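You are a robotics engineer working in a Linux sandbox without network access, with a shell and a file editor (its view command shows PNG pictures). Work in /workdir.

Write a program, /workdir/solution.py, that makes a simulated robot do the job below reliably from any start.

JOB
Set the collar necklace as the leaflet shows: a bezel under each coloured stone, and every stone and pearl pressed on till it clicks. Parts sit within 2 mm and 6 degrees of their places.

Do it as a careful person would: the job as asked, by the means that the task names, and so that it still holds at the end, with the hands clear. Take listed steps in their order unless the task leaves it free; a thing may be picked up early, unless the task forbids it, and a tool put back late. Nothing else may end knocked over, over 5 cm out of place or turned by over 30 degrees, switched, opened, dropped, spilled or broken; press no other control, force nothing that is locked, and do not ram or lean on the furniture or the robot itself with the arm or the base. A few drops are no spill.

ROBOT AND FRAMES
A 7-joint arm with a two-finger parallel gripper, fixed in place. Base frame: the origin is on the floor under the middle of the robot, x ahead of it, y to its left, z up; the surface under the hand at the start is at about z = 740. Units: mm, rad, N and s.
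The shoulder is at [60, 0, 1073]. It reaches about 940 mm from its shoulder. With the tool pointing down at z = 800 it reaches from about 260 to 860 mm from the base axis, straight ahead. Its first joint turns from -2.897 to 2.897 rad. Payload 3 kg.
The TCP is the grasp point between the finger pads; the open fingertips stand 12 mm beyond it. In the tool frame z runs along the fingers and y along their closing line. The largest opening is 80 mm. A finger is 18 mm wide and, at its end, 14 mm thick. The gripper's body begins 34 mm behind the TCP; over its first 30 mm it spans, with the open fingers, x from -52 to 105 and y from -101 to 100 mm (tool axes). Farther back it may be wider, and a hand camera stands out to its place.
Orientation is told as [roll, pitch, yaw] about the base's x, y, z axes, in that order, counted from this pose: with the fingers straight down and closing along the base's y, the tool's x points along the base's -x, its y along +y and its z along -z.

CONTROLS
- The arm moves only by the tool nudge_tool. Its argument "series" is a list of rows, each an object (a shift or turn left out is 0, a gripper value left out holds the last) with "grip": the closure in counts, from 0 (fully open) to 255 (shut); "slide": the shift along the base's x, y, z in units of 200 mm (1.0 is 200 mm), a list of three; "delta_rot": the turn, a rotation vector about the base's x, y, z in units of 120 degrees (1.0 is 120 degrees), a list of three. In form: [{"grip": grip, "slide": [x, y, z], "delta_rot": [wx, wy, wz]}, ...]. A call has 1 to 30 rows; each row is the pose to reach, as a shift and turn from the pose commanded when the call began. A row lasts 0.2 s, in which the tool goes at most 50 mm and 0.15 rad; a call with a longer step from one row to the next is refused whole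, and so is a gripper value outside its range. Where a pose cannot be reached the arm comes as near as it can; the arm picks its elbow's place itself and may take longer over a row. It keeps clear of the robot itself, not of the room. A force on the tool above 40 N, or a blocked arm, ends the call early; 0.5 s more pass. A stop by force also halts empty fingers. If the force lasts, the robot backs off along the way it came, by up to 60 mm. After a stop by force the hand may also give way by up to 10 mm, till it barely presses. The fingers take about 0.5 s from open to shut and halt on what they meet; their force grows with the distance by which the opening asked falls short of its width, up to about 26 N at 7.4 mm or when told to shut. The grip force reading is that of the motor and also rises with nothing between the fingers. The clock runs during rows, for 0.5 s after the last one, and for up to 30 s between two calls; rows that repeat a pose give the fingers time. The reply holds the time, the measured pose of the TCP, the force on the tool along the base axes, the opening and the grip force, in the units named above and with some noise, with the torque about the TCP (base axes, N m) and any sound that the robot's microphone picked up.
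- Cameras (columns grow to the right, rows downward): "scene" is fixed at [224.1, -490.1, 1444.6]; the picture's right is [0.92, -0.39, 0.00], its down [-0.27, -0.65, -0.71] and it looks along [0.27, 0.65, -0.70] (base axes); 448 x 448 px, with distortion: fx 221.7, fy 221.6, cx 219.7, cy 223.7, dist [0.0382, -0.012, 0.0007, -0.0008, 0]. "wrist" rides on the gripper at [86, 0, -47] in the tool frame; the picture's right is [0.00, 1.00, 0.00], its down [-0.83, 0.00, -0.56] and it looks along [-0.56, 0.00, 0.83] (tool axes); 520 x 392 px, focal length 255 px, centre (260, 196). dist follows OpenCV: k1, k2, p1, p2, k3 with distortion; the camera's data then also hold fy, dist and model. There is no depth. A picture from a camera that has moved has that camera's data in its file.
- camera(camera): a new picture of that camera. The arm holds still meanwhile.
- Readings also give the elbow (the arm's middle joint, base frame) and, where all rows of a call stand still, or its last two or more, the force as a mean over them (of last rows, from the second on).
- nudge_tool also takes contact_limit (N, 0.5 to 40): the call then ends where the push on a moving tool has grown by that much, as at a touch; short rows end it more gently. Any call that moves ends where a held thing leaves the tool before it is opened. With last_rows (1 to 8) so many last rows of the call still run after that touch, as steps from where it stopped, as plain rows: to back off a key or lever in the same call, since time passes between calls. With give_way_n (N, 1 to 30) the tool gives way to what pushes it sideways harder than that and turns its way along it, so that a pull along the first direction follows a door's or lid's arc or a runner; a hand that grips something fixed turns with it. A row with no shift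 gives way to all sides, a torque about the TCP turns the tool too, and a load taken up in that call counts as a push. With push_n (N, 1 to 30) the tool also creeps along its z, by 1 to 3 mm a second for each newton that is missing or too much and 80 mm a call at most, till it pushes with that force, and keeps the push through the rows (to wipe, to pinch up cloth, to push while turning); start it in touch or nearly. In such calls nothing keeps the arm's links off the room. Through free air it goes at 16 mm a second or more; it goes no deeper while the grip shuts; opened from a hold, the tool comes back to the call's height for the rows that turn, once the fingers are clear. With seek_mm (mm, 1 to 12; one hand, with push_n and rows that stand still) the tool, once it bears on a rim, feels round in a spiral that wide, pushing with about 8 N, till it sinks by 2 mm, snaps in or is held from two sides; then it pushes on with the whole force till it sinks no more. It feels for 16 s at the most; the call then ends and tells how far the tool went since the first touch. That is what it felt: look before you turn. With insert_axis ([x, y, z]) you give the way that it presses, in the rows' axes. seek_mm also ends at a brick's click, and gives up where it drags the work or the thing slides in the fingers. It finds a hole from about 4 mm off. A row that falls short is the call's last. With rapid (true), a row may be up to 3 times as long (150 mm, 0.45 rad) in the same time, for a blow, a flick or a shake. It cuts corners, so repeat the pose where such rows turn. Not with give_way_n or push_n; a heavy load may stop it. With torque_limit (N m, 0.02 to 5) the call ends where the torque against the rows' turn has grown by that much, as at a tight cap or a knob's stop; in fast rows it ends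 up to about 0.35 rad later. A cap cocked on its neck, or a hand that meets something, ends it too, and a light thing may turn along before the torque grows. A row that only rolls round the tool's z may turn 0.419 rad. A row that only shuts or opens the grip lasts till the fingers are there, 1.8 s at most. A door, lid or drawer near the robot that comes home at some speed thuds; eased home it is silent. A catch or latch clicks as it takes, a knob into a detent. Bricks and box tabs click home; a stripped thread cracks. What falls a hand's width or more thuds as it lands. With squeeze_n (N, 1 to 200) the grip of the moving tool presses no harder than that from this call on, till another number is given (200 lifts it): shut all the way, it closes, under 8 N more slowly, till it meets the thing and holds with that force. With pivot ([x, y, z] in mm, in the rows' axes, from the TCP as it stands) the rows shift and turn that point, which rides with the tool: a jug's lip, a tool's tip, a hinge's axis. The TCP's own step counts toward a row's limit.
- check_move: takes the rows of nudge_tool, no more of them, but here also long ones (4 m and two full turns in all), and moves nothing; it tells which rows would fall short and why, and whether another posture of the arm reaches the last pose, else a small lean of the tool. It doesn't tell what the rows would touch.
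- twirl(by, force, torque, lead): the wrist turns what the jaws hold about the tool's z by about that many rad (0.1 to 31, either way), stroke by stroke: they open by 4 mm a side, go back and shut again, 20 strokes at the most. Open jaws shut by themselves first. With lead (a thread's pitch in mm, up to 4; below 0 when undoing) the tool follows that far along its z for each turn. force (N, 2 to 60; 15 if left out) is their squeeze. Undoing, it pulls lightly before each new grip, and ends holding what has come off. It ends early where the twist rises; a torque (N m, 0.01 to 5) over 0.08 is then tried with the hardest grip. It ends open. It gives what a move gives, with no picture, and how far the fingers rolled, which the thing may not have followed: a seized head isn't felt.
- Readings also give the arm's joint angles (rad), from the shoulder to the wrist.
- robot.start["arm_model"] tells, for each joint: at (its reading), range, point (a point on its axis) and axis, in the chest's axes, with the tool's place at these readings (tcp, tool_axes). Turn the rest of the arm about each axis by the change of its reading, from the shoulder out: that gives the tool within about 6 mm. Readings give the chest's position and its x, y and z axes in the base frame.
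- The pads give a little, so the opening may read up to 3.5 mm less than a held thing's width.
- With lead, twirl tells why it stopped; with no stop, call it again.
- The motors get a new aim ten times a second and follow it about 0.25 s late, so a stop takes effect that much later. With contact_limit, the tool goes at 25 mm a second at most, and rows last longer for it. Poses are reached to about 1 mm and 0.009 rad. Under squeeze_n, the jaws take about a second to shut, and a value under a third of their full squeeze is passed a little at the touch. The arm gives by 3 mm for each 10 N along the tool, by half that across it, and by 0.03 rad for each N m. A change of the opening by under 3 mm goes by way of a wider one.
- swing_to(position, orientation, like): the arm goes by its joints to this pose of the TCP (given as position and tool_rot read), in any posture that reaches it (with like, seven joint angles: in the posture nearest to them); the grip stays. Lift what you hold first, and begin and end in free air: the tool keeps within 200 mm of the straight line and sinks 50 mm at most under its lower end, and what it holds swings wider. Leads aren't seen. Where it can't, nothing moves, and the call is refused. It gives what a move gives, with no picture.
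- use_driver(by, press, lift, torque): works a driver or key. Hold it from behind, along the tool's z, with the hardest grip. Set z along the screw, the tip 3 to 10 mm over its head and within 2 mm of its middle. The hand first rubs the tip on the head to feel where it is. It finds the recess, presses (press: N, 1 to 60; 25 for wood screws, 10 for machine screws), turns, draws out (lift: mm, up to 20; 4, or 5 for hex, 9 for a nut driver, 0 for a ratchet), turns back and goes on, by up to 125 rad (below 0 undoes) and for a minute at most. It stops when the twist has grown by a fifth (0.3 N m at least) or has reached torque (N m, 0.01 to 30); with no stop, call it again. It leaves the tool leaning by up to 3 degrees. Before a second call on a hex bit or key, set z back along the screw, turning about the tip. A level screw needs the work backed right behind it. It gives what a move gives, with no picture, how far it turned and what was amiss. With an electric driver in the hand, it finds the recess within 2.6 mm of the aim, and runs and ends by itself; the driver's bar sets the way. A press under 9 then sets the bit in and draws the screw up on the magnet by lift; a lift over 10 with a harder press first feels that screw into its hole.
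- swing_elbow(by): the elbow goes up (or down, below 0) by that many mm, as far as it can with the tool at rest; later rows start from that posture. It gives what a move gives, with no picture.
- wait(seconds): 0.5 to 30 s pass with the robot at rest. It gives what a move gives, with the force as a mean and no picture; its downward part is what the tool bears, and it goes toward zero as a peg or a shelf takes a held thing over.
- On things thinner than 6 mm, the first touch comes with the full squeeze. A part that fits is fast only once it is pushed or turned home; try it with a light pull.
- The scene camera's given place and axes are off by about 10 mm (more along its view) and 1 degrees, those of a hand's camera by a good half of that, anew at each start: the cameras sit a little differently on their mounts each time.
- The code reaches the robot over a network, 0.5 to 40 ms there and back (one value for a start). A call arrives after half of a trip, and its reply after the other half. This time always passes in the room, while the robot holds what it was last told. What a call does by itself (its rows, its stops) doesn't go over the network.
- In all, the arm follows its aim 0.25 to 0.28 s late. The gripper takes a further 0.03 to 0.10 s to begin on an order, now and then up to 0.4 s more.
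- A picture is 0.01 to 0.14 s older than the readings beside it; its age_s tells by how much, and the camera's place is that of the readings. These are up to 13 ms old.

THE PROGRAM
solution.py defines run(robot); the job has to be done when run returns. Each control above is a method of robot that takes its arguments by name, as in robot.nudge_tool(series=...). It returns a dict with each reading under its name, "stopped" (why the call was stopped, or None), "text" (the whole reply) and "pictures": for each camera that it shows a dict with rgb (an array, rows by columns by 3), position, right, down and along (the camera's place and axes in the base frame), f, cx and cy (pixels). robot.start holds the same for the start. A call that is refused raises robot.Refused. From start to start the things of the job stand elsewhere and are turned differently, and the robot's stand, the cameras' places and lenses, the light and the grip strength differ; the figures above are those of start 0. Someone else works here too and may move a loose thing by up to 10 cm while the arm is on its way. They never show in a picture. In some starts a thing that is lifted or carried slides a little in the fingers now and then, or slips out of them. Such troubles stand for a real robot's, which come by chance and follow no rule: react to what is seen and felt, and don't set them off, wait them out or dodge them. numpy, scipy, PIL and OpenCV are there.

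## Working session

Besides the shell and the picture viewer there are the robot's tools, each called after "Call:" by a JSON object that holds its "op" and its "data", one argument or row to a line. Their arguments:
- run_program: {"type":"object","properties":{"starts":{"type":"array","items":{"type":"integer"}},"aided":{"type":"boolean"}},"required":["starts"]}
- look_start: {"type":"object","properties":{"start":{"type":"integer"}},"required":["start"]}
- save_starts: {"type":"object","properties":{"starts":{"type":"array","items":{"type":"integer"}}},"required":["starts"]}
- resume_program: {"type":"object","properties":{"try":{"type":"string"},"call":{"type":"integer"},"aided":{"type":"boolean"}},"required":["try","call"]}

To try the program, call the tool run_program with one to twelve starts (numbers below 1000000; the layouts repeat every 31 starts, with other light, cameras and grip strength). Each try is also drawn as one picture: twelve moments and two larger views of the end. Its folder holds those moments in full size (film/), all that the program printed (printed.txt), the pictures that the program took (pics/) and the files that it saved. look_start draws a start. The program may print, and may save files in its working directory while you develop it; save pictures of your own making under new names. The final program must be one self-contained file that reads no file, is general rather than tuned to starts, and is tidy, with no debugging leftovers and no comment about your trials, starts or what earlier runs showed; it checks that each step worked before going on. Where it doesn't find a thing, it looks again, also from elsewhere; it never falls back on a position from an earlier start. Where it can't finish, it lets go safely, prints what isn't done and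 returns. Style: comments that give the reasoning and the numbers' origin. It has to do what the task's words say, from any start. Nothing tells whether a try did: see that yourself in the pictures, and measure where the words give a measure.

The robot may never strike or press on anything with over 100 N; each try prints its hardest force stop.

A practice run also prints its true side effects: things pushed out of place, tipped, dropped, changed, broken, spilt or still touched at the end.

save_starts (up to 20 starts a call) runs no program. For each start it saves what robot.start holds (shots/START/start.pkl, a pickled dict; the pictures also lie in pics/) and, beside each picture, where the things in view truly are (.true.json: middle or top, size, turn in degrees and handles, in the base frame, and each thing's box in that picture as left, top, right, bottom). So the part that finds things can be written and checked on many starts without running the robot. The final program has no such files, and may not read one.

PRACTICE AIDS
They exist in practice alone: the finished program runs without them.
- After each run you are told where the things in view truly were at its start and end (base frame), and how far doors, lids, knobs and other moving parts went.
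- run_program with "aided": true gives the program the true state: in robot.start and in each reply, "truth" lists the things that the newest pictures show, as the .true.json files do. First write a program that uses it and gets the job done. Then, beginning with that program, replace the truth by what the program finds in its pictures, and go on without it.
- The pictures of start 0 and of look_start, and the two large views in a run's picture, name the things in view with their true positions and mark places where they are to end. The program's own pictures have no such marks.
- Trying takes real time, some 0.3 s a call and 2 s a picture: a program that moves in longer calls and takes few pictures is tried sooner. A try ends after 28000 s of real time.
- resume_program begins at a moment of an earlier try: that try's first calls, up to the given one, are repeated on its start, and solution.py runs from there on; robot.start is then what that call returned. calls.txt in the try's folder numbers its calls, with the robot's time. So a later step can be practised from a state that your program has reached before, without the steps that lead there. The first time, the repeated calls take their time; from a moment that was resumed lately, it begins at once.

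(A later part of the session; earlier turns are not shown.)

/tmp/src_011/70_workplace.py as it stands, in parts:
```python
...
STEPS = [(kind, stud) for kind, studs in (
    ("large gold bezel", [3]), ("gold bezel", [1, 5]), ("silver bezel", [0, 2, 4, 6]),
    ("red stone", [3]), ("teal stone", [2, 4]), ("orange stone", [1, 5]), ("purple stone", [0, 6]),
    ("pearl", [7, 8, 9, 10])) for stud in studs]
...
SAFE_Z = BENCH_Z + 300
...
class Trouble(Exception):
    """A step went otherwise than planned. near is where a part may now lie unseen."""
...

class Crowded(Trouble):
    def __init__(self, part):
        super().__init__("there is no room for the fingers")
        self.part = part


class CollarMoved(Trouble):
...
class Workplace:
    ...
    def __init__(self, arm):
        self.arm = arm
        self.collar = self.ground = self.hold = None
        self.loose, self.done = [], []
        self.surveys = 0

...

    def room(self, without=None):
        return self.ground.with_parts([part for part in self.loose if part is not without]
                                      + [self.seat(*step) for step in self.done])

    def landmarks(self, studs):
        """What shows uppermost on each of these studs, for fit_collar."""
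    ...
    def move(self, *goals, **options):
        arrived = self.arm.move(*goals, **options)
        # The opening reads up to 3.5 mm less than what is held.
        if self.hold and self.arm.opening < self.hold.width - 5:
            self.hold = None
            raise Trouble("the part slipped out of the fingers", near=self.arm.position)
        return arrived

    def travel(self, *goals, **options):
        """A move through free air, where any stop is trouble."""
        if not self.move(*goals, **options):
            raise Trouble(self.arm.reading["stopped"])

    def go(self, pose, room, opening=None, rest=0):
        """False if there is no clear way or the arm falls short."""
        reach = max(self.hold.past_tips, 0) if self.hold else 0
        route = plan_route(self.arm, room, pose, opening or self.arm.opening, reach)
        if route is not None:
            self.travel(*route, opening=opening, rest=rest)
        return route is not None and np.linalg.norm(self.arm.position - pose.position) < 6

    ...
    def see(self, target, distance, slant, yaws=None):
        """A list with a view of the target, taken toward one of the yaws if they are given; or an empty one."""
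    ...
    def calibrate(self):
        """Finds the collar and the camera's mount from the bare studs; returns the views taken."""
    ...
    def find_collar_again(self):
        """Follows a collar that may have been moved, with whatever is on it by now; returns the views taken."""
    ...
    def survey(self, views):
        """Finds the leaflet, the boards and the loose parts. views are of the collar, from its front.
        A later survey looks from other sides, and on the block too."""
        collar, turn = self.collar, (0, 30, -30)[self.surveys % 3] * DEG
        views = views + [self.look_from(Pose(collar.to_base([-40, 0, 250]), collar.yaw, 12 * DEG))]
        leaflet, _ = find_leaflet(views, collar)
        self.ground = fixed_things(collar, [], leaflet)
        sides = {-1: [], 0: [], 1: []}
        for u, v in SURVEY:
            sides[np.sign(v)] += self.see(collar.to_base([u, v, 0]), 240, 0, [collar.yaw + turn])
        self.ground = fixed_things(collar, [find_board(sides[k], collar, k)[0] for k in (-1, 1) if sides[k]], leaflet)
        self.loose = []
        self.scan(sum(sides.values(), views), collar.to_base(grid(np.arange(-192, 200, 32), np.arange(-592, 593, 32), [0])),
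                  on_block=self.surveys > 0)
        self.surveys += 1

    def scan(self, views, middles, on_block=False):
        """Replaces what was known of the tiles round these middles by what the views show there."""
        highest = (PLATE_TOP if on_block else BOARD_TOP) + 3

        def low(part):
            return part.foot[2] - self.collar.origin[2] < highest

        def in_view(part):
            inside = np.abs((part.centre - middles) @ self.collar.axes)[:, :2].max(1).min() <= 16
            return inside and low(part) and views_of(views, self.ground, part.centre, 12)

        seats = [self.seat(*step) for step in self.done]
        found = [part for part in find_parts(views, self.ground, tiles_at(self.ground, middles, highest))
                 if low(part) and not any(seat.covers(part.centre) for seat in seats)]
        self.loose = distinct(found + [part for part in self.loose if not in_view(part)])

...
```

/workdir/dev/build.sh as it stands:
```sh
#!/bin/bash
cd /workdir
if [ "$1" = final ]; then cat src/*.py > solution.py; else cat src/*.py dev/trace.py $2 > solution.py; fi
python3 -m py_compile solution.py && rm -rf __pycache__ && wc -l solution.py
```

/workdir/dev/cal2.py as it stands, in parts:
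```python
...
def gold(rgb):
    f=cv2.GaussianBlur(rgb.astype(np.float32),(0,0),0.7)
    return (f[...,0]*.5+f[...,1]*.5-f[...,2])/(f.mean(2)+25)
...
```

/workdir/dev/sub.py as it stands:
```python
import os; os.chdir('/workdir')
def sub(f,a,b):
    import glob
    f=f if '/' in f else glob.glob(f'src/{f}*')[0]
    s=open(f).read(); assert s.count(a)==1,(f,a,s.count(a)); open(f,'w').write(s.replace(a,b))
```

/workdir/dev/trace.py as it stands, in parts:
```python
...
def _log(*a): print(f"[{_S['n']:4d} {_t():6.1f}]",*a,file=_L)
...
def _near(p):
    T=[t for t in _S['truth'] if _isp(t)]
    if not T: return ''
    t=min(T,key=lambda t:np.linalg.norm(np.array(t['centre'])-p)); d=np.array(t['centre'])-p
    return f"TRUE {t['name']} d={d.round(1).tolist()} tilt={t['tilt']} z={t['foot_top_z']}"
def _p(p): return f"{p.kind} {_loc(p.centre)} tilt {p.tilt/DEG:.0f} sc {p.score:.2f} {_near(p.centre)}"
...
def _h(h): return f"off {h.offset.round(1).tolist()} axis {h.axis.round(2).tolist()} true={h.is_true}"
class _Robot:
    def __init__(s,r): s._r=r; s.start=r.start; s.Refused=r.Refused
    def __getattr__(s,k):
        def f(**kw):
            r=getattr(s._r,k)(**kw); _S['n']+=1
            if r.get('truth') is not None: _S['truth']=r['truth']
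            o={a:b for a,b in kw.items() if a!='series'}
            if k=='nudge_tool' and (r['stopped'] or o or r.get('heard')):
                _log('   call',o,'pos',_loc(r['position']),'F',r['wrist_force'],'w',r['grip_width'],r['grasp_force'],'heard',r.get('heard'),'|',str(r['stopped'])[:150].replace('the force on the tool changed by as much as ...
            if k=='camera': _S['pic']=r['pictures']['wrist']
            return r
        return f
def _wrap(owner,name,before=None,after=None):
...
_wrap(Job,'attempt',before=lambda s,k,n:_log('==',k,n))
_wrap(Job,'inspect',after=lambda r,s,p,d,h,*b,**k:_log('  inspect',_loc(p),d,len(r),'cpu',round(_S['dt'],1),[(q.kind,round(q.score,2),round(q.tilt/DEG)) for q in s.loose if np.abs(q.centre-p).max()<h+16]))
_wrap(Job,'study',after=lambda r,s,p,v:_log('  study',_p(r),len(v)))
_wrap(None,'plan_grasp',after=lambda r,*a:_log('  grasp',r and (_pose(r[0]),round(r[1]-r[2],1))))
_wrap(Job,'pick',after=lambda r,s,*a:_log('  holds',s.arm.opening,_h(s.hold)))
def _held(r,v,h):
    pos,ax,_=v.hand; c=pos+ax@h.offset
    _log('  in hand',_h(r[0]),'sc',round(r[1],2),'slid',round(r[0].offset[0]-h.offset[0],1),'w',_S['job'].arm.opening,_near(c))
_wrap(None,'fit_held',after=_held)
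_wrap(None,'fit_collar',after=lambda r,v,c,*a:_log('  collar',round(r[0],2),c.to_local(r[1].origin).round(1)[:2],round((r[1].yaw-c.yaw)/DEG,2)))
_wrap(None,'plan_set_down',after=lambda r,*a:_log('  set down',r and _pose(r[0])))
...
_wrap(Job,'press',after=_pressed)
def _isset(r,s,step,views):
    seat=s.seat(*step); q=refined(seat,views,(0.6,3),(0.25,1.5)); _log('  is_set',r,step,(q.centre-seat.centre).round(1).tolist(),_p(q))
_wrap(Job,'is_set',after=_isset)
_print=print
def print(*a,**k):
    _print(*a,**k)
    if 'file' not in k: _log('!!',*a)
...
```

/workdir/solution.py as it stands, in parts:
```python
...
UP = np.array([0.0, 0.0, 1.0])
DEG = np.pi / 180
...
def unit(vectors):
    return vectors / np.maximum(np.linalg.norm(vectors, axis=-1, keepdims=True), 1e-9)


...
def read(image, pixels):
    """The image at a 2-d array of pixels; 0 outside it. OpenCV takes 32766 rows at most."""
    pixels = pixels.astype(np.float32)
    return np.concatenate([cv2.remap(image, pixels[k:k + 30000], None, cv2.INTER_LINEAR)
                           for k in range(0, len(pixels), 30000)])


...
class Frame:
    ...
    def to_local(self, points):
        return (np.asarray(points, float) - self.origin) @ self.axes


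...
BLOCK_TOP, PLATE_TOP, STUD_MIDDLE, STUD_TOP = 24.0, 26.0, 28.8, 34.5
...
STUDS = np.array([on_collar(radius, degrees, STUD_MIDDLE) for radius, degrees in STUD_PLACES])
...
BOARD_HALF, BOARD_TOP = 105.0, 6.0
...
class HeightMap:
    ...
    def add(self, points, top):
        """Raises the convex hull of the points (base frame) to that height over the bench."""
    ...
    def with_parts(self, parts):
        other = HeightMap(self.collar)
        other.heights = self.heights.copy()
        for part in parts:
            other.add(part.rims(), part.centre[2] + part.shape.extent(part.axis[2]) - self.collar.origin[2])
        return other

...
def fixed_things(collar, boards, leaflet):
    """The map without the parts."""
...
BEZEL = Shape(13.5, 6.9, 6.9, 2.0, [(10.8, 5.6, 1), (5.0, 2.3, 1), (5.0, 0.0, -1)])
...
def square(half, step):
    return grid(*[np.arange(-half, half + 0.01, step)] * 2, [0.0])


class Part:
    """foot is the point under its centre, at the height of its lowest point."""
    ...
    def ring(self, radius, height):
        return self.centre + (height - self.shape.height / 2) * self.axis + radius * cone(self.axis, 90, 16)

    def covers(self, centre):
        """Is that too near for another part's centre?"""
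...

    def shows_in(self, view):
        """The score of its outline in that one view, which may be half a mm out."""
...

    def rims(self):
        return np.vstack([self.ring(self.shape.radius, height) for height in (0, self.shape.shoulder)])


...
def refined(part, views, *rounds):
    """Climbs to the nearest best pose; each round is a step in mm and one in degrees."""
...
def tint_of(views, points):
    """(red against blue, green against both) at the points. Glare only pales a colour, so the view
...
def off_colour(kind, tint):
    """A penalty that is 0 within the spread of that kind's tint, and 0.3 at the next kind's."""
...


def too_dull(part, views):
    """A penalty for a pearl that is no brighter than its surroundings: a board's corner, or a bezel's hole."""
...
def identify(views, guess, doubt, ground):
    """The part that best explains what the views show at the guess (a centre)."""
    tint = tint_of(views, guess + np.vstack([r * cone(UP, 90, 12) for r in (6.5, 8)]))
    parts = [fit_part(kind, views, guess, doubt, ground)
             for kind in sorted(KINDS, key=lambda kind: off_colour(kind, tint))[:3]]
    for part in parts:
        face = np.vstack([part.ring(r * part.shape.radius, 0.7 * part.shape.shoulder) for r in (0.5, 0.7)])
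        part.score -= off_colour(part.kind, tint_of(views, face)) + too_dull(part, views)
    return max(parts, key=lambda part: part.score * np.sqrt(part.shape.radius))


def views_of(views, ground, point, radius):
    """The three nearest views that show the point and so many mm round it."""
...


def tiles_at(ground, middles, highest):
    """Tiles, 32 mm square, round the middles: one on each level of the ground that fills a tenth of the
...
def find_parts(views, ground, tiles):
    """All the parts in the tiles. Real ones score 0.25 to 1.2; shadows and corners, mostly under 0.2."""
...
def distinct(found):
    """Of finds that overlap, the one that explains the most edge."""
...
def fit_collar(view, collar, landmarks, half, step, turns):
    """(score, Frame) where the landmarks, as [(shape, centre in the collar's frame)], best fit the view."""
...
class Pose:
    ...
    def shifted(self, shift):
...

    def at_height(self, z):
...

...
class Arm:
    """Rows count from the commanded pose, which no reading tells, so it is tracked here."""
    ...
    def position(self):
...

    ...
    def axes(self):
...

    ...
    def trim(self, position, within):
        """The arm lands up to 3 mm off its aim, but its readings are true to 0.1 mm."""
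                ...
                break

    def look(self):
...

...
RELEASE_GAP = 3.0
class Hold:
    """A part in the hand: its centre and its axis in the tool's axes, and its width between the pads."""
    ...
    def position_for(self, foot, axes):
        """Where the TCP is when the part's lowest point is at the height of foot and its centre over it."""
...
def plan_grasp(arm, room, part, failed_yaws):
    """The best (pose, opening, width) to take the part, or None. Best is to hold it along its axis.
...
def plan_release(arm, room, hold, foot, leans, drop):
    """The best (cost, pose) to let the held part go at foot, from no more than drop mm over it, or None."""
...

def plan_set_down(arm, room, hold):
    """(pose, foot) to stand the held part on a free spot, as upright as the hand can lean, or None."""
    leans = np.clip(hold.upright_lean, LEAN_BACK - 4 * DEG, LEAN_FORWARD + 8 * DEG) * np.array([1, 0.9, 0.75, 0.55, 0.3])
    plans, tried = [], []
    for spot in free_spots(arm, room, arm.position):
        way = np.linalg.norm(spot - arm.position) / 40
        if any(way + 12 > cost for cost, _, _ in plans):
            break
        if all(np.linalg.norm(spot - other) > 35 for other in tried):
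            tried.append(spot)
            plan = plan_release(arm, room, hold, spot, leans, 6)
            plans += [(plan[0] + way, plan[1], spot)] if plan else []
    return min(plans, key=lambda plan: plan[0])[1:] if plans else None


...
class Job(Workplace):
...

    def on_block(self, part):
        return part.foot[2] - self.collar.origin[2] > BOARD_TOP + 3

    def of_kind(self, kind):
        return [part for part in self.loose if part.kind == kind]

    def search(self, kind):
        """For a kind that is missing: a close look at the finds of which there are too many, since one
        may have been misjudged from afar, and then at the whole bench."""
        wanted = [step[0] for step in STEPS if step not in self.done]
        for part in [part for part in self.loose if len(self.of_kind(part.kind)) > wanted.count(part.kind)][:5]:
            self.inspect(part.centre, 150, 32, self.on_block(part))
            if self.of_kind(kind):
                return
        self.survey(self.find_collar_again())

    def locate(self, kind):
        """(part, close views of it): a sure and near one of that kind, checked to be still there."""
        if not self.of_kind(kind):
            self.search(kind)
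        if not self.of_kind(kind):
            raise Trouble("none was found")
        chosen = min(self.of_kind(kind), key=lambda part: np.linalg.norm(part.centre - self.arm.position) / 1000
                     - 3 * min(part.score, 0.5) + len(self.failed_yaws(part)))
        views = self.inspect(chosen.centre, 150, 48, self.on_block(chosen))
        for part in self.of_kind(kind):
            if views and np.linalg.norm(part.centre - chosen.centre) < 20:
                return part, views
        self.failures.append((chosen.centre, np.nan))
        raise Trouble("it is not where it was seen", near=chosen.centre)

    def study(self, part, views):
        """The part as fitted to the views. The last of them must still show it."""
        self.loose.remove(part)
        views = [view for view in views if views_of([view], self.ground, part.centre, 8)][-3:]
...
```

```bash
cd /workdir; cat > /tmp/e.py <<'EOF'
exec(open('/workdir/dev/sub.py').read())
sub('40','''    def rims(self):''','''    def colour_error(self, views):
        face = np.vstack([self.ring(r * self.shape.radius, 0.7 * self.shape.shoulder) for r in (0.5, 0.7)])
        return off_colour(self.kind, tint_of(views, face))

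    def rims(self):''')
sub('40','''        face = np.vstack([part.ring(r * part.shape.radius, 0.7 * part.shape.shoulder) for r in (0.5, 0.7)])
        part.score -= off_colour(part.kind, tint_of(views, face)) + too_dull(part, views)''','''        part.score -= part.colour_error(views) + too_dull(part, views)''')
sub('70','''class Crowded(Trouble):
    def __init__(self, part):
        super().__init__("there is no room for the fingers")
        self.part = part
''','''class Crowded(Trouble):
    def __init__(self, part, neighbour):
        super().__init__(f"a {neighbour.kind} leaves no room for the fingers")
        self.part, self.neighbour = part, neighbour
''')
sub('70','''self.collar = self.ground = self.hold = None''','''self.collar = self.bench = self.hold = None''')
sub('70','''    def room(self, without=None):
        return self.ground.with_parts([part for part in self.loose if part is not without]
                                      + [self.seat(*step) for step in self.done])
''','''    def ground(self):
        """The map of all that a loose part may rest on."""
        return self.bench.with_parts(self.seat(*step) for step in self.done)

    def room(self, without=()):
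        """The map of all that the hand must keep clear of."""
        return self.ground().with_parts(part for part in self.loose if part not in without)
''')
sub('70','''        arrived = self.arm.move(*goals, **options)
        # The opening reads up to 3.5 mm less than what is held.
        if self.hold and self.arm.opening < self.hold.width - 5:
            self.hold = None
            raise Trouble("the part slipped out of the fingers", near=self.arm.position)
''','''        start, arrived = self.arm.position, self.arm.move(*goals, **options)
        # The opening reads up to 3.5 mm less than what is held.
        if self.hold and self.arm.opening < self.hold.width - 5:
            self.hold = None
            # The loss is told only when the fingers have shut, up to 200 mm farther on.
            back = start - self.arm.position
            raise Trouble("the part slipped out of the fingers",
                          near=self.arm.position + unit(back) * min(np.linalg.norm(back), 100))
''')
sub('70','pose.position) < 6','pose.position) < 12')
sub('70','''        self.ground = fixed_things(collar, [], leaflet)''','''        self.bench = fixed_things(collar, [], leaflet)''')
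sub('70','''        self.ground = fixed_things(collar, [find_board''','''        self.bench = fixed_things(collar, [find_board''')
s=open('/workdir/src/70_workplace.py').read(); s=s[:s.index('    def scan(')]+'''    def on_block(self, part):
        return part.foot[2] - self.collar.origin[2] > BOARD_TOP + 8

    def is_loose(self, part):
        """False for a find that is only a part already set. Just a stone or pearl can lie on a set bezel."""
        seats = [self.seat(*step) for step in self.done]
        return not any(seat.covers(part.centre) and (part.shape.is_bezel or not seat.shape.is_bezel)
                       and np.linalg.norm(part.centre - seat.centre) < seat.shape.radius + 2 for seat in seats)

    def scan(self, views, middles, on_block=False):
        """Replaces what was known of the tiles round these middles by what the views show there."""
        ground = self.ground()

        def searched(part):
            return on_block or not self.on_block(part)

        def in_view(part):
            inside = np.abs((part.centre - middles) @ self.collar.axes)[:, :2].max(1).min() <= 16
            return inside and searched(part) and views_of(views, ground, part.centre, 12)

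        tiles = tiles_at(ground, middles, (PLATE_TOP + BEZEL.height if on_block else BOARD_TOP) + 3)
        found = [part for part in find_parts(views, ground, tiles) if searched(part) and self.is_loose(part)]
        for part in found:
            # Glare can make gold look like silver, but nothing makes silver look like gold.
            if part.kind == "silver bezel" and any(gold.covers(part.centre) for gold in self.of_kind("gold bezel")):
                part.kind = "gold bezel"
        self.loose = distinct(found + [part for part in self.loose if not in_view(part)])

    def inspect(self, point, distance, slant, half, on_block):
        """Looks at the square round the point afresh; returns the views."""
        views = self.see(point, distance, slant)
        self.scan(views, point + square(half, 32) @ self.collar.axes.T, on_block)
        return views
'''
s=s.replace('''    def ground(self):''','''    def of_kind(self, kind):
        return [part for part in self.loose if part.kind == kind]

    def ground(self):''')
open('/workdir/src/70_workplace.py','w').write(s)
sub('60','''def plan_set_down(arm, room, hold):
    """(pose, foot) to stand the held part on a free spot, as upright as the hand can lean, or None."""''','''def plan_set_down(arm, room, hold, away):
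    """(pose, foot) to stand the held part on a free spot at least `away` mm from here, as upright as the
    hand can lean, or None."""''')
sub('60','''        if all(np.linalg.norm(spot - other) > 35 for other in tried):''','''        if way * 40 >= away and all(np.linalg.norm(spot - other) > 35 for other in tried):''')
EOF
python3 /tmp/e.py; cat > src/80_job.py <<'EOF'


# ---------------------------------------------------------------------------------------------
# The job
# ---------------------------------------------------------------------------------------------

# From this far over a part the open fingers clear the block, and the camera sees the part past them.
HOVER = 48.0
# Standing up a part that lies on its head takes up to five of a step's tries.
TRIES = 16
# An outline scores 0.2 or more where its part is, and under 0 where it is not.
SHOWS = 0.12


class Job(Workplace):
    def __init__(self, arm):
        super().__init__(arm)
        self.failures = []

    def failed_yaws(self, part):
        """The hand's yaw at each failed try at that place; nan where it didn't come to a grasp."""
        return [yaw for centre, yaw in self.failures if part.covers(centre)]

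    def search(self, kind):
        """For a kind that is missing: a slanting look at the finds of which there are too many, since one
        may have been misjudged, and then a look at the whole bench."""
        wanted = [step[0] for step in STEPS if step not in self.done]
        for part in [part for part in self.loose if len(self.of_kind(part.kind)) > wanted.count(part.kind)][:5]:
            self.inspect(part.centre, 150, 35, 32, self.on_block(part))
            if self.of_kind(kind):
                return
        self.survey(self.find_collar_again())

    def locate(self, kind):
        """(part, close views of it): a sure and near one of that kind, checked to be still there."""
        if not self.of_kind(kind):
            self.search(kind)
        if not self.of_kind(kind):
            raise Trouble("none was found")
        chosen = min(self.of_kind(kind), key=lambda part: np.linalg.norm(part.centre - self.arm.position) / 1000
                     - 3 * min(part.score, 0.5) + len(self.failed_yaws(part)))
        views = self.inspect(chosen.centre, 150, 12, 48, self.on_block(chosen))
        for part in self.of_kind(kind):
            if views and np.linalg.norm(part.centre - chosen.centre) < 20:
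                return part, views
        self.failures.append((chosen.centre, np.nan))
        raise Trouble("it is not where it was seen", near=chosen.centre)

    def study(self, part, views):
        """The part as fitted to the views. The last of them must still show it."""
        self.loose.remove(part)
        ground = self.ground()
        views = [view for view in views if views_of([view], ground, part.centre, 8)][-3:]
        seen = identify(views, part.centre, 4, ground) if views else None
        if not seen or seen.shows_in(views[-1]) < SHOWS or not self.is_loose(seen):
            self.failures.append((part.centre, np.nan))
            raise Trouble("it is no longer there", near=part.centre)
        self.loose.append(seen)
        if seen.kind != part.kind:
            raise Trouble(f"from close by it is a {seen.kind}")
        return seen

    def plan_for(self, part):
        """(pose, opening, width) of a grasp. In a tight place the search is finer, and faint finds, which
        are mostly shadows, don't count; failing that, a neighbour may have to go first."""
        arm, failed = self.arm, self.failed_yaws(part)
        ignored = [part] + [other for other in self.loose if other.score < 0.3]
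        plan = (plan_grasp(arm, self.room([part]), part, failed)
                or plan_grasp(arm, self.room(ignored), part, failed, step=4, gaps=((2.2, 0), (1.5, 10))))
        if plan:
            return plan
        self.failures.append((part.centre, np.nan))
        others = [other for other in self.loose if other not in ignored]
        if others and plan_grasp(arm, self.ground(), part, failed, step=4):
            raise Crowded(part, min(others, key=lambda other: np.linalg.norm(other.centre - part.centre)))
        raise Trouble("the hand can't get at it")

    def hover(self, part):
        """A list with the view from over the planned grasp, or from elsewhere if the block hides the part."""
        if self.go(self.plan_for(part)[0].shifted(HOVER * UP), self.room([part]), 80, rest=2):
            views = views_of([self.arm.look()], self.ground(), part.centre, 8)
            if views:
                return views
        return self.see(part.centre, 140, 40)

    def pick(self, part, views):
        arm = self.arm
        views = views + self.hover(part)
        part = self.study(part, views)
        if part.tilt > 50 * DEG and not part.shape.is_bezel:
            # Only a look along its axis tells the socket's end from the dome's.
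            along = np.arctan2(part.axis[1], part.axis[0])
            part = self.study(part, views + self.see(part.centre, 130, 55, [along, along + np.pi]))
        pose, opening, width = self.plan_for(part)
        over = pose.shifted((part.shape.height + 4) * UP)
        self.failures.append((part.centre, pose.yaw))
        if not self.go(over, self.room(), opening):
            raise Trouble("the arm doesn't get there")
        arm.trim(over.position, (0.6, 0.6, 2))
        if self.move(pose, step=4, contact_limit=4):
            arm.trim(pose.position, (1.5, 1.5, 0.9))
        # A touch at the very end is only the ground, which the fingertips were to pass by 1 mm.
        if arm.reading["stopped"] and arm.position[2] > pose.position[2] + 1.5:
            raise Trouble("the fingers met something on the way down", near=part.centre)
        self.move(opening=0, rest=1)
        self.loose.remove(part)
        if not width - 4 < arm.opening < width + 2:
            shut = arm.opening
            self.move(opening=opening)
            raise Trouble(f"the fingers shut to {shut:.0f} mm, not {width:.0f}", near=part.centre)
        self.failures.pop()
        # The pads bring the part to the middle between them.
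        offset = (part.centre - arm.position) @ arm.axes * [1, 0, 1]
        self.hold = Hold(part.kind, offset, part.axis @ arm.axes, width)

    def let_go(self):
        opening, self.hold = self.hold.width + RELEASE_GAP * 2, None
        self.move(opening=opening)
        self.travel(self.arm.aim.shifted(HOVER * UP), rest=2)

    def set_down(self, away=0.0):
        """Stands the held part on a free spot, to be taken up again later or with a better grip."""
        kind, room = self.hold.kind, self.room()
        plan = plan_set_down(self.arm, room, self.hold, away)
        if not plan or not self.go(plan[0].shifted(12 * UP), room):
            raise Trouble("there is no way to set it down")
        pose, foot = plan
        self.move(pose, step=3, contact_limit=3)
        self.loose.append(Part(kind, foot, score=1.0))
        self.let_go()

    def check_over(self, stud):
        """One picture from over the stud tells just where the collar is, and that the bezel is still on."""
        view = self.arm.look()
        near = np.flatnonzero(np.linalg.norm(STUDS - STUDS[stud], axis=1) < 70)
        score, collar = fit_collar(view, self.collar, self.landmarks(near), 4, 0.2, [0])
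        if score < SHOWS:
            raise CollarMoved()
        self.collar = collar
        for step in [step for step in self.done if step[1] == stud]:
            if self.seat(*step).shows_in(view) < SHOWS:
                self.done.remove(step)
                raise Trouble("the bezel is no longer on its stud", near=self.arm.position)

    def press(self, seat):
        """Lowers the held part on to its stud; True if a bezel is down on the plate or another part has clicked."""
        arm, clicks = self.arm, self.arm.clicks
        home = Pose(self.hold.position_for(seat.foot, arm.axes), arm.aim.yaw, arm.aim.lean)

        def is_home():
            # On top of the post a bezel would be 8.5 mm high. On the flange it is 2, and settles when let go.
            return arm.position[2] - home.position[2] < 5.5 if seat.shape.is_bezel else arm.clicks > clicks

        over = home.shifted((self.collar.origin[2] + STUD_TOP + 2.5 - seat.foot[2]) * UP)
        if not self.move(over, step=5, contact_limit=4):
            # The part has slid down in the fingers, and meets the stud early.
            over = over.at_height(arm.position[2] + 3)
        arm.trim(over.position, (0.35, 0.35, 1.5))
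        # The snap takes about 3 N. The arm gives by 3 mm for 10 N, so it is aimed that much too deep.
        self.move(home.shifted(0.4 * (arm.aim.position - over.position) - 3 * UP), step=2.5, contact_limit=9)
        if not is_home():
            self.move(rest=3, push_n=10, seek_mm=3, insert_axis=[0, 0, -1])
        return is_home()

    def lies_flat(self, seat, views):
        seen = refined(seat, views, (0.6, 3), (0.25, 1.5))
        return seen.score > 0.2 and np.linalg.norm(seen.centre - seat.centre) < 2 and seen.tilt < 8 * DEG

    def set_on(self, stud):
        step, room = (self.hold.kind, stud), self.room()
        plan = plan_release(self.arm, room, self.hold, self.seat(*step).foot, [self.hold.upright_lean], 1.0)
        if not plan:
            raise Trouble("this grip leaves no room at the stud")
        for _ in range(2):
            # From here the camera sees the stud under the part.
            if not self.go(plan[1].shifted(28 * UP), room, rest=2):
                raise Trouble("the arm doesn't get to the stud")
            self.check_over(stud)
            if self.press(self.seat(*step)):
                break
        else:
            raise Trouble("it doesn't go on")
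        seat = self.seat(*step)
        self.done.append(step)
        self.let_go()
        # A click is proof enough. A bezel is only laid on, so it is looked at, twice if in doubt.
        if seat.shape.is_bezel:
            views = [self.arm.look()]
            if not self.lies_flat(seat, views) and not self.lies_flat(seat, views + self.see(seat.centre, 150, 12)):
                self.done.remove(step)
                raise Trouble("it doesn't lie flat on the plate", near=seat.centre)

    def attempt(self, kind, stud):
        try:
            self.pick(*self.locate(kind))
        except Crowded as crowded:
            print(f"{kind} for stud {stud}: {crowded}")
            self.pick(crowded.neighbour, self.see(crowded.neighbour.centre, 150, 12))
            self.set_down(away=150)
        else:
            self.set_on(stud) if self.hold.is_true else self.set_down()

    def recover(self, trouble):
        """Gets the hand clear and empty, and looks for what may have moved."""
        self.move(self.arm.aim.at_height(max(self.arm.position[2], self.collar.origin[2] + 75)))
        if self.hold:
            self.set_down()
        if isinstance(trouble, CollarMoved):
            self.survey(self.find_collar_again())
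        elif trouble.near is not None:
            # Someone may have moved it by 100 mm, and what falls may roll as far.
            self.inspect(np.r_[trouble.near[:2], self.collar.origin[2]], 260, 12, 128, on_block=True)

    def next_step(self, tries):
        """The first step still to do. A stone waits for its bezel, which couldn't go on after it."""
        for k, step in enumerate(STEPS):
            under = [other for other in STEPS[:k] if other[1] == step[1]]
            if step not in self.done and tries[step] < TRIES and all(other in self.done for other in under):
                return step

    def work(self):
        views = self.calibrate()
        self.survey([views[0], views[3]])
        tries, trouble = dict.fromkeys(STEPS, 0), None
        while step := self.next_step(tries):
            tries[step] += 1
            try:
                if trouble:
                    self.recover(trouble)
                trouble = None
                self.attempt(*step)
            except (Trouble, self.arm.robot.Refused) as error:
                print(f"{step[0]} for stud {step[1]}: {error}")
                trouble = error if isinstance(error, Trouble) else Trouble("refused")
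        if trouble:
            self.recover(trouble)

    def finish(self):
        """Leaves the hand empty and clear, and says what a last look finds amiss."""
        if self.hold:
            self.move(self.arm.aim.at_height(self.collar.origin[2]), step=4, contact_limit=3)
            self.let_go()
        views = self.find_collar_again() if self.done else []
        self.move(self.arm.aim.at_height(max(self.arm.position[2], SAFE_Z)))
        for step in STEPS:
            uppermost = [other for other in self.done if other[1] == step[1]][-1:] == [step]
            if step not in self.done:
                print(f"Not done: {step[0]} on stud {step[1]}.")
            elif uppermost:
                seat = self.seat(*step)
                if max(seat.shows_in(view) for view in views) - seat.colour_error(views) < SHOWS:
                    print(f"The last look doesn't confirm the {step[0]} on stud {step[1]}.")
        print(f"{len(self.done)} of {len(STEPS)} parts are set.")


def run(robot):
    job = Job(Arm(robot))
    for phase in (job.work, job.finish):
        try:
            phase()
        except (Trouble, robot.Refused) as error:
            print(f"Can't go on: {error}")
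EOF
cat > /tmp/e.py <<'EOF'
exec(open('/workdir/dev/sub.py').read())
T='/workdir/dev/trace.py'
s=open(T).read()
a=s.index('def _held('); b=s.index("_wrap(None,'fit_collar'")
s=s[:a]+'''def _over(J,stud):
    _log('  over',_near(J.arm.position+J.arm.axes@J.hold.offset))
_wrap(Job,'check_over',before=_over)
'''+s[b:]
a=s.index('def _isset('); b=s.index("_print=print")
s=s[:a]+'''def _isset(r,s,seat,views):
    q=refined(seat,views,(0.6,3),(0.25,1.5)); _log('  flat',r,(q.centre-seat.centre).round(1).tolist(),_p(q))
_wrap(Job,'lies_flat',after=_isset)
'''+s[b:]
s=s.replace("lambda r,s,p,d,h,*b,**k:_log('  inspect'","lambda r,s,p,d,sl,h,*b,**k:_log('  inspect'").replace("after=lambda r,*a:_log('  grasp'","after=lambda r,*a,**k:_log('  grasp',k and 'FINE' or ''")
s=s.replace('''            r=getattr(s._r,k)(**kw); _S['n']+=1
''','''            r=_drop(s._r,k,kw) or getattr(s._r,k)(**kw); _S['n']+=1
''')
s=s.replace("class _Robot:","_drop=lambda *a:None\nclass _Robot:")
open(T,'w').write(s)
EOF
python3 /tmp/e.py; cat > dev/stress.py <<'EOF'

# ---- stress test: drops on purpose ----
_rng=None; _dropped=set()
def _drop(robot,k,kw):
    global _rng
    if k!='nudge_tool' or len(kw)>1: return None
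    names=[f.name for f in traceback.extract_stack()]
    J=_S['job']; rows=kw['series']
    if _rng is None: _rng=np.random.default_rng(int(abs(robot.start['position'][0]*10)))
    if not('set_on' in names and 'go' in names and J.hold) or len(rows)<7: return None
    key=len(J.done)
    if key in _dropped: return None
    _dropped.add(key)
    if _rng.random()>0.6: return None
    P=J.collar.to_local(J.arm.aim.position+200*np.array([r['slide'] for r in rows]))
    last=len(rows)-3
    cand=[i for i in range(2,last+2) if np.abs(P[i,1])<190] or [last]
    i=_rng.choice(cand)
    rs=[dict(r) for r in rows[:i+2]]
    for r in rs[i:]: r['grip']=int(255*(1-min(J.hold.width+10,80)/80))
    robot.nudge_tool(series=rs)
    r=dict(robot.nudge_tool(series=[{'grip':255}])); _S['n']+=1
    r['stopped']='FAKE the held thing left the tool'
    _log('DROP',J.hold.kind,P[i].round())
    return r
TRIES=8
EOF
dev/build.sh x dev/stress.py; grep -n "self.ground\b[^(]" solution.py
```

```text
1687 solution.py
```

Call:
{"op": "run_program", "data": {
  "starts": [8,12,3,9,1,14],
  "aided": true
}}

```text
start 8: the program ran to its end; ended at 1694 s after 905 calls; force stops 0; side effects: none; picture: runs/012_start8/film.png
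truly, at the start (base frame, mm): bezel middle [638.0, -59.0, 750.0], turned -55.0 degrees; bezel middle [721.0, -64.0, 750.0], turned 113.0 degrees; bezel middle [711.0, 378.0, 748.0], turned 162.0 degrees; large bezel middle [709.0, -267.0, 747.0], turned 77.0 degrees; bezel middle [682.0, -320.0, 744.0], turned 173.0 degrees; bezel middle [775.0, 422.0, 744.0], turned -46.0 degrees; bezel middle [532.0, -204.0, 750.0], turned 163.0 degrees; snap stone middle [467.0, 391.0, 749.0], turned -81.0 degrees; snap stone middle [687.0, 492.0, 755.0], turned -21.0 degrees; snap stone middle [547.0, 449.0, 755.0], turned -113.0 degrees; large snap stone middle [558.0, -319.0, 749.0], turned 63.0 degrees; snap stone middle [649.0, -128.0, 755.0], turned 93.0 degrees; snap stone middle [727.0, 540.0, 749.0], turned -164.0 degrees; snap stone middle [481.0, -125.0, 749.0], turned -96.0 degrees; snap pearl middle [478.0, -75.0, 747.0], turned 36.0 degrees; snap pearl middle [567.0, 332.0, 753.0], turned -32.0 degrees
truly, at the end (base frame, mm): bezel middle [593.0, 13.0, 770.0], turned -55.0 degrees; bezel middle [558.0, 37.0, 770.0], turned 114.0 degrees; bezel middle [536.0, 155.0, 770.0], turned 126.0 degrees; large bezel middle [528.0, 114.0, 770.0], turned 100.0 degrees; bezel middle [536.0, 73.0, 770.0], turned -54.0 degrees; bezel middle [557.0, 190.0, 770.0], turned 17.0 degrees; bezel middle [531.0, -33.0, 744.0], turned -144.0 degrees; snap stone middle [467.0, 391.0, 749.0], turned -81.0 degrees; snap stone middle [559.0, 38.0, 778.0], turned -31.0 degrees; snap stone middle [535.0, 155.0, 778.0], turned -103.0 degrees; large snap stone middle [528.0, 114.0, 779.0], turned -3.0 degrees; snap stone middle [536.0, 73.0, 778.0], turned 79.0 degrees; snap stone middle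 [557.0, 191.0, 778.0], turned -150.0 degrees; snap stone middle [592.0, 13.0, 778.0], turned -97.0 degrees; snap pearl middle [593.0, 50.0, 776.0], turned 123.0 degrees; snap pearl middle [564.0, 91.0, 776.0], turned -33.0 degrees
large gold bezel for stud 3: the part slipped out of the fingers
gold bezel for stud 5: the part slipped out of the fingers
silver bezel for stud 2: the part slipped out of the fingers
silver bezel for stud 2: the part slipped out of the fingers
silver bezel for stud 4: the part slipped out of the fingers
silver bezel for stud 6: it is not where it was seen
silver bezel for stud 6: none was found
silver bezel for stud 6: none was found
silver bezel for stud 6: none was found
silver bezel for stud 6: none was found
silver bezel for stud 6: none was found
silver bezel for stud 6: none was found
silver bezel for stud 6: none was found
red stone for stud 3: the part slipped out of the fingers
red stone for stud 3: it is no longer there
red stone for stud 3: the fingers met something on the way down
teal stone for stud 2: the part slipped out of the fingers
teal stone for stud 4: the part slipped out of the fingers
orange stone for stud 5: the part slipped out of the fingers
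pearl for stud 7: the part slipped out of the fingers
pearl for stud 10: the part slipped out of the fingers
Not done: silver bezel on stud 6.
Not done: purple stone on stud 6.
16 of 18 parts are set.
wall 2512 sim 1693.5

start 12: the program ran to its end; ended at 1613 s after 873 calls; force stops 0; side effects: none; picture: runs/012_start12/film.png
truly, at the start (base frame, mm): bezel middle [641.0, 387.0, 744.0], turned -126.0 degrees; bezel middle [748.0, 312.0, 744.0], turned -28.0 degrees; bezel middle [299.0, 749.0, 744.0], turned -75.0 degrees; large bezel middle [472.0, 211.0, 747.0], turned 128.0 degrees; bezel middle [693.0, 259.0, 750.0], turned 72.0 degrees; bezel middle [83.0, 648.0, 748.0], turned -170.0 degrees; bezel middle [759.0, 205.0, 744.0], turned 127.0 degrees; snap stone middle [137.0, 666.0, 755.0], turned 138.0 degrees; snap stone middle [197.0, 726.0, 755.0], turned 129.0 degrees; snap stone middle [182.0, 627.0, 755.0], turned -175.0 degrees; large snap stone middle [665.0, 198.0, 755.0], turned -2.0 degrees; snap stone middle [376.0, 276.0, 749.0], turned -60.0 degrees; snap stone middle [83.0, 573.0, 749.0], turned -100.0 degrees; snap stone middle [724.0, 79.0, 749.0], turned 156.0 degrees; snap pearl middle [597.0, 355.0, 753.0], turned 117.0 degrees; snap pearl middle [352.0, 716.0, 747.0], turned 100.0 degrees
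truly, at the end (base frame, mm): bezel middle [341.0, 416.0, 770.0], turned 74.0 degrees; bezel middle [441.0, 351.0, 770.0], turned -28.0 degrees; bezel middle [336.0, 499.0, 770.0], turned 16.0 degrees; large bezel middle [365.0, 382.0, 770.0], turned 154.0 degrees; bezel middle [400.0, 360.0, 770.0], turned -17.0 degrees; bezel middle [330.0, 457.0, 770.0], turned 128.0 degrees; bezel middle [759.0, 205.0, 744.0], turned 127.0 degrees; snap stone middle [336.0, 498.0, 778.0], turned 138.0 degrees; snap stone middle [330.0, 457.0, 778.0], turned 129.0 degrees; snap stone middle [341.0, 416.0, 778.0], turned -110.0 degrees; large snap stone middle [365.0, 382.0, 779.0], turned 8.0 degrees; snap stone middle [400.0, 359.0, 778.0], turned -60.0 degrees; snap stone middle [441.0, 351.0, 778.0], turned -111.0 degrees; snap pearl middle [406.0, 391.0, 776.0], turned 117.0 degrees; snap pearl middle [352.0, 716.0, 747.0], turned 100.0 degrees; snap pearl middle [372.0, 424.0, 776.0], turned 77.0 degrees
large gold bezel for stud 3: the part slipped out of the fingers
gold bezel for stud 1: the fingers shut to 0 mm, not 27
gold bezel for stud 1: the part slipped out of the fingers
silver bezel for stud 0: the part slipped out of the fingers
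silver bezel for stud 0: it doesn't go on
silver bezel for stud 0: it doesn't go on
silver bezel for stud 0: it doesn't go on
silver bezel for stud 0: it doesn't go on
silver bezel for stud 0: it doesn't go on
silver bezel for stud 0: the collar is not where it was
silver bezel for stud 0: this grip leaves no room at the stud
silver bezel for stud 4: the part slipped out of the fingers
silver bezel for stud 6: the part slipped out of the fingers
red stone for stud 3: the part slipped out of the fingers
teal stone for stud 4: the part slipped out of the fingers
orange stone for stud 1: the part slipped out of the fingers
orange stone for stud 5: the part slipped out of the fingers
pearl for stud 7: the part slipped out of the fingers
pearl for stud 8: the part slipped out of the fingers
pearl for stud 10: it is no longer there
pearl for stud 10: it is no longer there
pearl for stud 10: it is no longer there
pearl for stud 10: a pearl leaves no room for the fingers
pearl for stud 10: a pearl leaves no room for the fingers
pearl for stud 10: it is no longer there
pearl for stud 10: it is no longer there
pearl for stud 10: it is no longer there
pearl for stud 10: it is no longer there
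Not done: silver bezel on stud 0.
Not done: purple stone on stud 0.
Not done: pearl on stud 10.
15 of 18 parts are set.
wall 2357 sim 1612.9

start 3: the program ran to its end; ended at 1157 s after 756 calls; force stops 0; side effects: none; picture: runs/012_start3/film.png
truly, at the start (base frame, mm): bezel middle [722.0, -184.0, 750.0], turned -102.0 degrees; bezel middle [619.0, 348.0, 750.0], turned -145.0 degrees; bezel middle [757.0, -127.0, 750.0], turned -154.0 degrees; bezel middle [685.0, 456.0, 747.0], turned 88.0 degrees; bezel middle [806.0, -236.0, 749.0], turned -136.0 degrees; snap stone middle [674.0, 364.0, 755.0], turned -160.0 degrees; snap stone middle [593.0, 227.0, 751.0], turned 0.0 degrees; snap stone middle [863.0, 292.0, 749.0], turned 126.0 degrees; large snap stone middle [550.0, -204.0, 749.0], turned 142.0 degrees; snap stone middle [681.0, -111.0, 755.0], turned 61.0 degrees; snap stone middle [712.0, 344.0, 755.0], turned -113.0 degrees; snap pearl middle [785.0, 374.0, 753.0], turned 63.0 degrees; snap pearl middle [800.0, 242.0, 753.0], turned -99.0 degrees; snap pearl middle [568.0, 267.0, 747.0], turned -96.0 degrees; bead board middle [700.0, 340.0, 743.0], turned -90.0 degrees; collar necklace middle [703.0, 65.0, 769.0], turned -90.0 degrees
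truly, at the end (base frame, mm): bezel middle [691.0, 166.0, 770.0], turned 3.0 degrees; bezel middle [659.0, -12.0, 770.0], turned -77.0 degrees; bezel middle [693.0, -36.0, 770.0], turned -115.0 degrees; large bezel middle [629.0, 64.0, 770.0], turned -169.0 degrees; bezel middle [636.0, 23.0, 770.0], turned -73.0 degrees; bezel middle [658.0, 140.0, 770.0], turned 127.0 degrees; bezel middle [807.0, -237.0, 749.0], turned -136.0 degrees; snap stone middle [692.0, -37.0, 778.0], turned -159.0 degrees; snap stone middle [659.0, -12.0, 778.0], turned -10.0 degrees; snap stone middle [863.0, 292.0, 749.0], turned 126.0 degrees; large snap stone middle [628.0, 64.0, 779.0], turned 166.0 degrees; snap stone middle [636.0, 23.0, 778.0], turned 61.0 degrees; snap stone middle [657.0, 140.0, 778.0], turned -112.0 degrees; snap stone middle [691.0, 165.0, 778.0], turned -2.0 degrees; snap pearl middle [692.0, 129.0, 776.0], turned -143.0 degrees; snap pearl middle [663.0, 87.0, 776.0], turned 97.0 degrees
truly, parts that move: white carton back bottom flap turns from 90 (shut) to 0 (open) degrees: 0 at the start, 0 to 0 on the way, 0 at the end; white carton front bottom flap turns from 90 (shut) to 0 (open) degrees: 0 at the start, 0 to 0 on the way, 0 at the end; white carton left bottom flap turns from 90 (shut) to 0 (open) degrees: 0 at the start, 0 to 0 on the way, 0 at the end
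gold bezel for stud 1: the part slipped out of the fingers
silver bezel for stud 0: the part slipped out of the fingers
silver bezel for stud 4: the part slipped out of the fingers
silver bezel for stud 4: this grip leaves no room at the stud
silver bezel for stud 4: this grip leaves no room at the stud
silver bezel for stud 4: this grip leaves no room at the stud
silver bezel for stud 4: this grip leaves no room at the stud
silver bezel for stud 4: this grip leaves no room at the stud
silver bezel for stud 4: this grip leaves no room at the stud
red stone for stud 3: the part slipped out of the fingers
orange stone for stud 5: the part slipped out of the fingers
orange stone for stud 5: it is not where it was seen
purple stone for stud 6: the part slipped out of the fingers
pearl for stud 9: the part slipped out of the fingers
pearl for stud 10: from close by it is a silver bezel
pearl for stud 10: the part slipped out of the fingers
Not done: silver bezel on stud 4.
Not done: teal stone on stud 4.
16 of 18 parts are set.
wall 1412 sim 1157.4

start 9: the program ran to its end; ended at 947 s after 619 calls; force stops 0; side effects: none; picture: runs/012_start9/film.png
truly, at the start (base frame, mm): bezel middle [695.0, 203.0, 750.0], turned 54.0 degrees; bezel middle [508.0, 262.0, 750.0], turned -111.0 degrees; bezel middle [196.0, 454.0, 749.0], turned -139.0 degrees; large bezel middle [713.0, 278.0, 744.0], turned -28.0 degrees; bezel middle [546.0, 221.0, 750.0], turned -55.0 degrees; bezel middle [271.0, 724.0, 744.0], turned -94.0 degrees; bezel middle [786.0, 236.0, 744.0], turned 171.0 degrees; snap stone middle [222.0, 694.0, 755.0], turned -56.0 degrees; snap stone middle [174.0, 407.0, 749.0], turned 139.0 degrees; snap stone middle [86.0,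 721.0, 749.0], turned -32.0 degrees; large snap stone middle [589.0, 76.0, 755.0], turned -60.0 degrees; snap stone middle [569.0, 286.0, 755.0], turned 34.0 degrees; snap stone middle [108.0, 531.0, 755.0], turned -26.0 degrees; snap stone middle [608.0, 329.0, 752.0], turned -130.0 degrees; snap pearl middle [484.0, 149.0, 753.0], turned -35.0 degrees; snap pearl middle [134.0, 629.0, 753.0], turned 120.0 degrees
truly, at the end (base frame, mm): bezel middle [304.0, 382.0, 770.0], turned 4.0 degrees; bezel middle [404.0, 315.0, 770.0], turned -117.0 degrees; bezel middle [446.0, 322.0, 770.0], turned 132.0 degrees; large bezel middle [329.0, 348.0, 770.0], turned -27.0 degrees; bezel middle [363.0, 325.0, 770.0], turned 28.0 degrees; bezel middle [295.0, 423.0, 770.0], turned -84.0 degrees; bezel middle [301.0, 464.0, 770.0], turned -169.0 degrees; snap stone middle [445.0, 322.0, 778.0], turned -57.0 degrees; snap stone middle [404.0, 315.0, 778.0], turned 120.0 degrees; snap stone middle [305.0, 382.0, 778.0], turned 1.0 degrees; large snap stone middle [328.0, 348.0, 779.0], turned -64.0 degrees; snap stone middle [363.0, 324.0, 778.0], turned 68.0 degrees; snap stone middle [295.0, 423.0, 778.0], turned 20.0 degrees; snap stone middle [301.0, 464.0, 778.0], turned -167.0 degrees; snap pearl middle [370.0, 356.0, 776.0], turned -49.0 degrees; snap pearl middle [328.0, 439.0, 776.0], turned -104.0 degrees
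silver bezel for stud 0: the part slipped out of the fingers
silver bezel for stud 2: the part slipped out of the fingers
silver bezel for stud 4: the part slipped out of the fingers
red stone for stud 3: the part slipped out of the fingers
teal stone for stud 2: the part slipped out of the fingers
orange stone for stud 1: the part slipped out of the fingers
orange stone for stud 5: the part slipped out of the fingers
purple stone for stud 0: the part slipped out of the fingers
purple stone for stud 6: the part slipped out of the fingers
pearl for stud 7: it is no longer there
pearl for stud 7: the part slipped out of the fingers
pearl for stud 10: the part slipped out of the fingers
18 of 18 parts are set.
wall 1184 sim 947.1

start 1: the program ran to its end; ended at 939 s after 598 calls; force stops 0; side effects: none; picture: runs/012_start1/film.png
truly, at the start (base frame, mm): bezel middle [604.0, -60.0, 749.0], turned 79.0 degrees; bezel middle [383.0, 398.0, 747.0], turned 133.0 degrees; large bezel middle [603.0, -322.0, 744.0], turned 88.0 degrees; bezel middle [365.0, -178.0, 744.0], turned 39.0 degrees; bezel middle [572.0, 291.0, 750.0], turned 9.0 degrees; bezel middle [641.0, -239.0, 744.0], turned 96.0 degrees; snap stone middle [652.0, 388.0, 749.0], turned -172.0 degrees; snap stone middle [605.0, 558.0, 749.0], turned 100.0 degrees; snap stone middle [593.0, 391.0, 755.0], turned -73.0 degrees; large snap stone middle [368.0, -252.0, 749.0], turned 58.0 degrees; snap stone middle [480.0, -187.0, 755.0], turned -175.0 degrees; snap stone middle [657.0, 534.0, 749.0], turned -96.0 degrees; snap stone middle [539.0, -185.0, 755.0], turned -70.0 degrees; snap pearl middle [553.0, -67.0, 753.0], turned -108.0 degrees; snap pearl middle [383.0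, 329.0, 747.0], turned -46.0 degrees; snap pearl middle [420.0, 545.0, 747.0], turned 48.0 degrees
truly, at the end (base frame, mm): bezel middle [436.0, 155.0, 770.0], turned -56.0 degrees; bezel middle [458.0, 191.0, 770.0], turned 119.0 degrees; bezel middle [493.0, 14.0, 770.0], turned 94.0 degrees; large bezel middle [428.0, 115.0, 770.0], turned 178.0 degrees; bezel middle [436.0, 73.0, 770.0], turned 176.0 degrees; bezel middle [459.0, 38.0, 770.0], turned -10.0 degrees; bezel middle [491.0, 216.0, 770.0], turned 136.0 degrees; snap stone middle [492.0, 13.0, 778.0], turned -171.0 degrees; snap stone middle [459.0, 38.0, 778.0], turned 101.0 degrees; snap stone middle [435.0, 155.0, 778.0], turned -42.0 degrees; large snap stone middle [428.0, 114.0, 779.0], turned 59.0 degrees; snap stone middle [436.0, 73.0, 778.0], turned 179.0 degrees; snap stone middle [457.0, 191.0, 778.0], turned -40.0 degrees; snap stone middle [491.0, 216.0, 778.0], turned -70.0 degrees; snap pearl middle [464.0, 91.0, 776.0], turned -108.0 degrees; snap pearl middle [493.0, 50.0, 776.0], turned 54.0 degrees
silver bezel for stud 2: the part slipped out of the fingers
silver bezel for stud 4: it is no longer there
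red stone for stud 3: the part slipped out of the fingers
teal stone for stud 2: the part slipped out of the fingers
orange stone for stud 1: the part slipped out of the fingers
orange stone for stud 5: the part slipped out of the fingers
pearl for stud 7: the part slipped out of the fingers
pearl for stud 9: the part slipped out of the fingers
pearl for stud 9: it doesn't go on
pearl for stud 10: the part slipped out of the fingers
18 of 18 parts are set.
wall 1251 sim 939.1

start 14: the program ran to its end; ended at 1155 s after 757 calls; force stops 0; side effects: none; picture: runs/012_start14/film.png
truly, at the start (base frame, mm): bezel middle [638.0, 127.0, 748.0], turned 83.0 degrees; bezel middle [678.0, 424.0, 744.0], turned 180.0 degrees; bezel middle [282.0, 792.0, 750.0], turned 33.0 degrees; large bezel middle [653.0, 245.0, 750.0], turned 27.0 degrees; bezel middle [716.0, 326.0, 750.0], turned 162.0 degrees; bezel middle [72.0, 687.0, 744.0], turned 23.0 degrees; bezel middle [569.0, 209.0, 750.0], turned -41.0 degrees; snap stone middle [161.0, 771.0, 749.0], turned 8.0 degrees; snap stone middle [226.0, 481.0, 749.0], turned -101.0 degrees; snap stone middle [547.0, 571.0, 749.0], turned -128.0 degrees; large snap stone middle [783.0, 202.0, 749.0], turned -146.0 degrees; snap stone middle [790.0, 290.0, 751.0], turned -64.0 degrees; snap stone middle [357.0, 698.0, 755.0], turned 54.0 degrees; snap stone middle [449.0, 279.0, 749.0], turned 80.0 degrees; snap pearl middle [733.0, 163.0, 747.0], turned -21.0 degrees; collar necklace middle [451.0, 472.0, 769.0], turned -45.0 degrees
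truly, at the end (base frame, mm): bezel middle [376.0, 453.0, 770.0], turned 11.0 degrees; bezel middle [475.0, 387.0, 770.0], turned 176.0 degrees; bezel middle [372.0, 535.0, 770.0], turned 166.0 degrees; large bezel middle [399.0, 418.0, 770.0], turned -94.0 degrees; bezel middle [434.0, 394.0, 770.0], turned -172.0 degrees; bezel middle [366.0, 494.0, 770.0], turned 60.0 degrees; bezel middle [516.0, 393.0, 770.0], turned -92.0 degrees; snap stone middle [372.0, 535.0, 778.0], turned -1.0 degrees; snap stone middle [474.0, 386.0, 778.0], turned -111.0 degrees; snap stone middle [434.0, 395.0, 778.0], turned -175.0 degrees; large snap stone middle [399.0, 418.0, 779.0], turned -145.0 degrees; snap stone middle [375.0, 453.0, 778.0], turned -153.0 degrees; snap stone middle [366.0, 493.0, 778.0], turned 64.0 degrees; snap stone middle [516.0, 393.0, 778.0], turned 81.0 degrees; snap pearl middle [440.0, 427.0, 776.0], turned -33.0 degrees; snap pearl middle [173.0, 673.0, 753.0], turned -130.0 degrees
large gold bezel for stud 3: the part slipped out of the fingers
gold bezel for stud 1: it is no longer there
gold bezel for stud 1: the part slipped out of the fingers
gold bezel for stud 5: the part slipped out of the fingers
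silver bezel for stud 2: the part slipped out of the fingers
silver bezel for stud 6: the part slipped out of the fingers
teal stone for stud 4: the part slipped out of the fingers
orange stone for stud 5: the part slipped out of the fingers
purple stone for stud 6: the part slipped out of the fingers
purple stone for stud 6: it is not where it was seen
pearl for stud 7: the part slipped out of the fingers
pearl for stud 7: a purple stone leaves no room for the fingers
pearl for stud 7: from close by it is a orange stone
pearl for stud 7: this grip leaves no room at the stud
pearl for stud 7: this grip leaves no room at the stud
pearl for stud 7: this grip leaves no room at the stud
pearl for stud 7: this grip leaves no room at the stud
pearl for stud 7: this grip leaves no room at the stud
pearl for stud 9: the part slipped out of the fingers
Not done: pearl on stud 7.
Not done: pearl on stud 9.
16 of 18 parts are set.
wall 1384 sim 1155.5
```

```bash
cd /workdir; for s in 8 12 3 14; do echo == $s; grep '!!\|DROP' runs/012_start$s/log.txt | grep -v 'slipped' | awk '{printf "%s ", substr($0,2,4)+0; print substr($0,15,70)}' | uniq -f1 | head -24; done | paste - - | column -t -s$'\t' | cut -c1-170
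```

```text
bash: column: command not found
```

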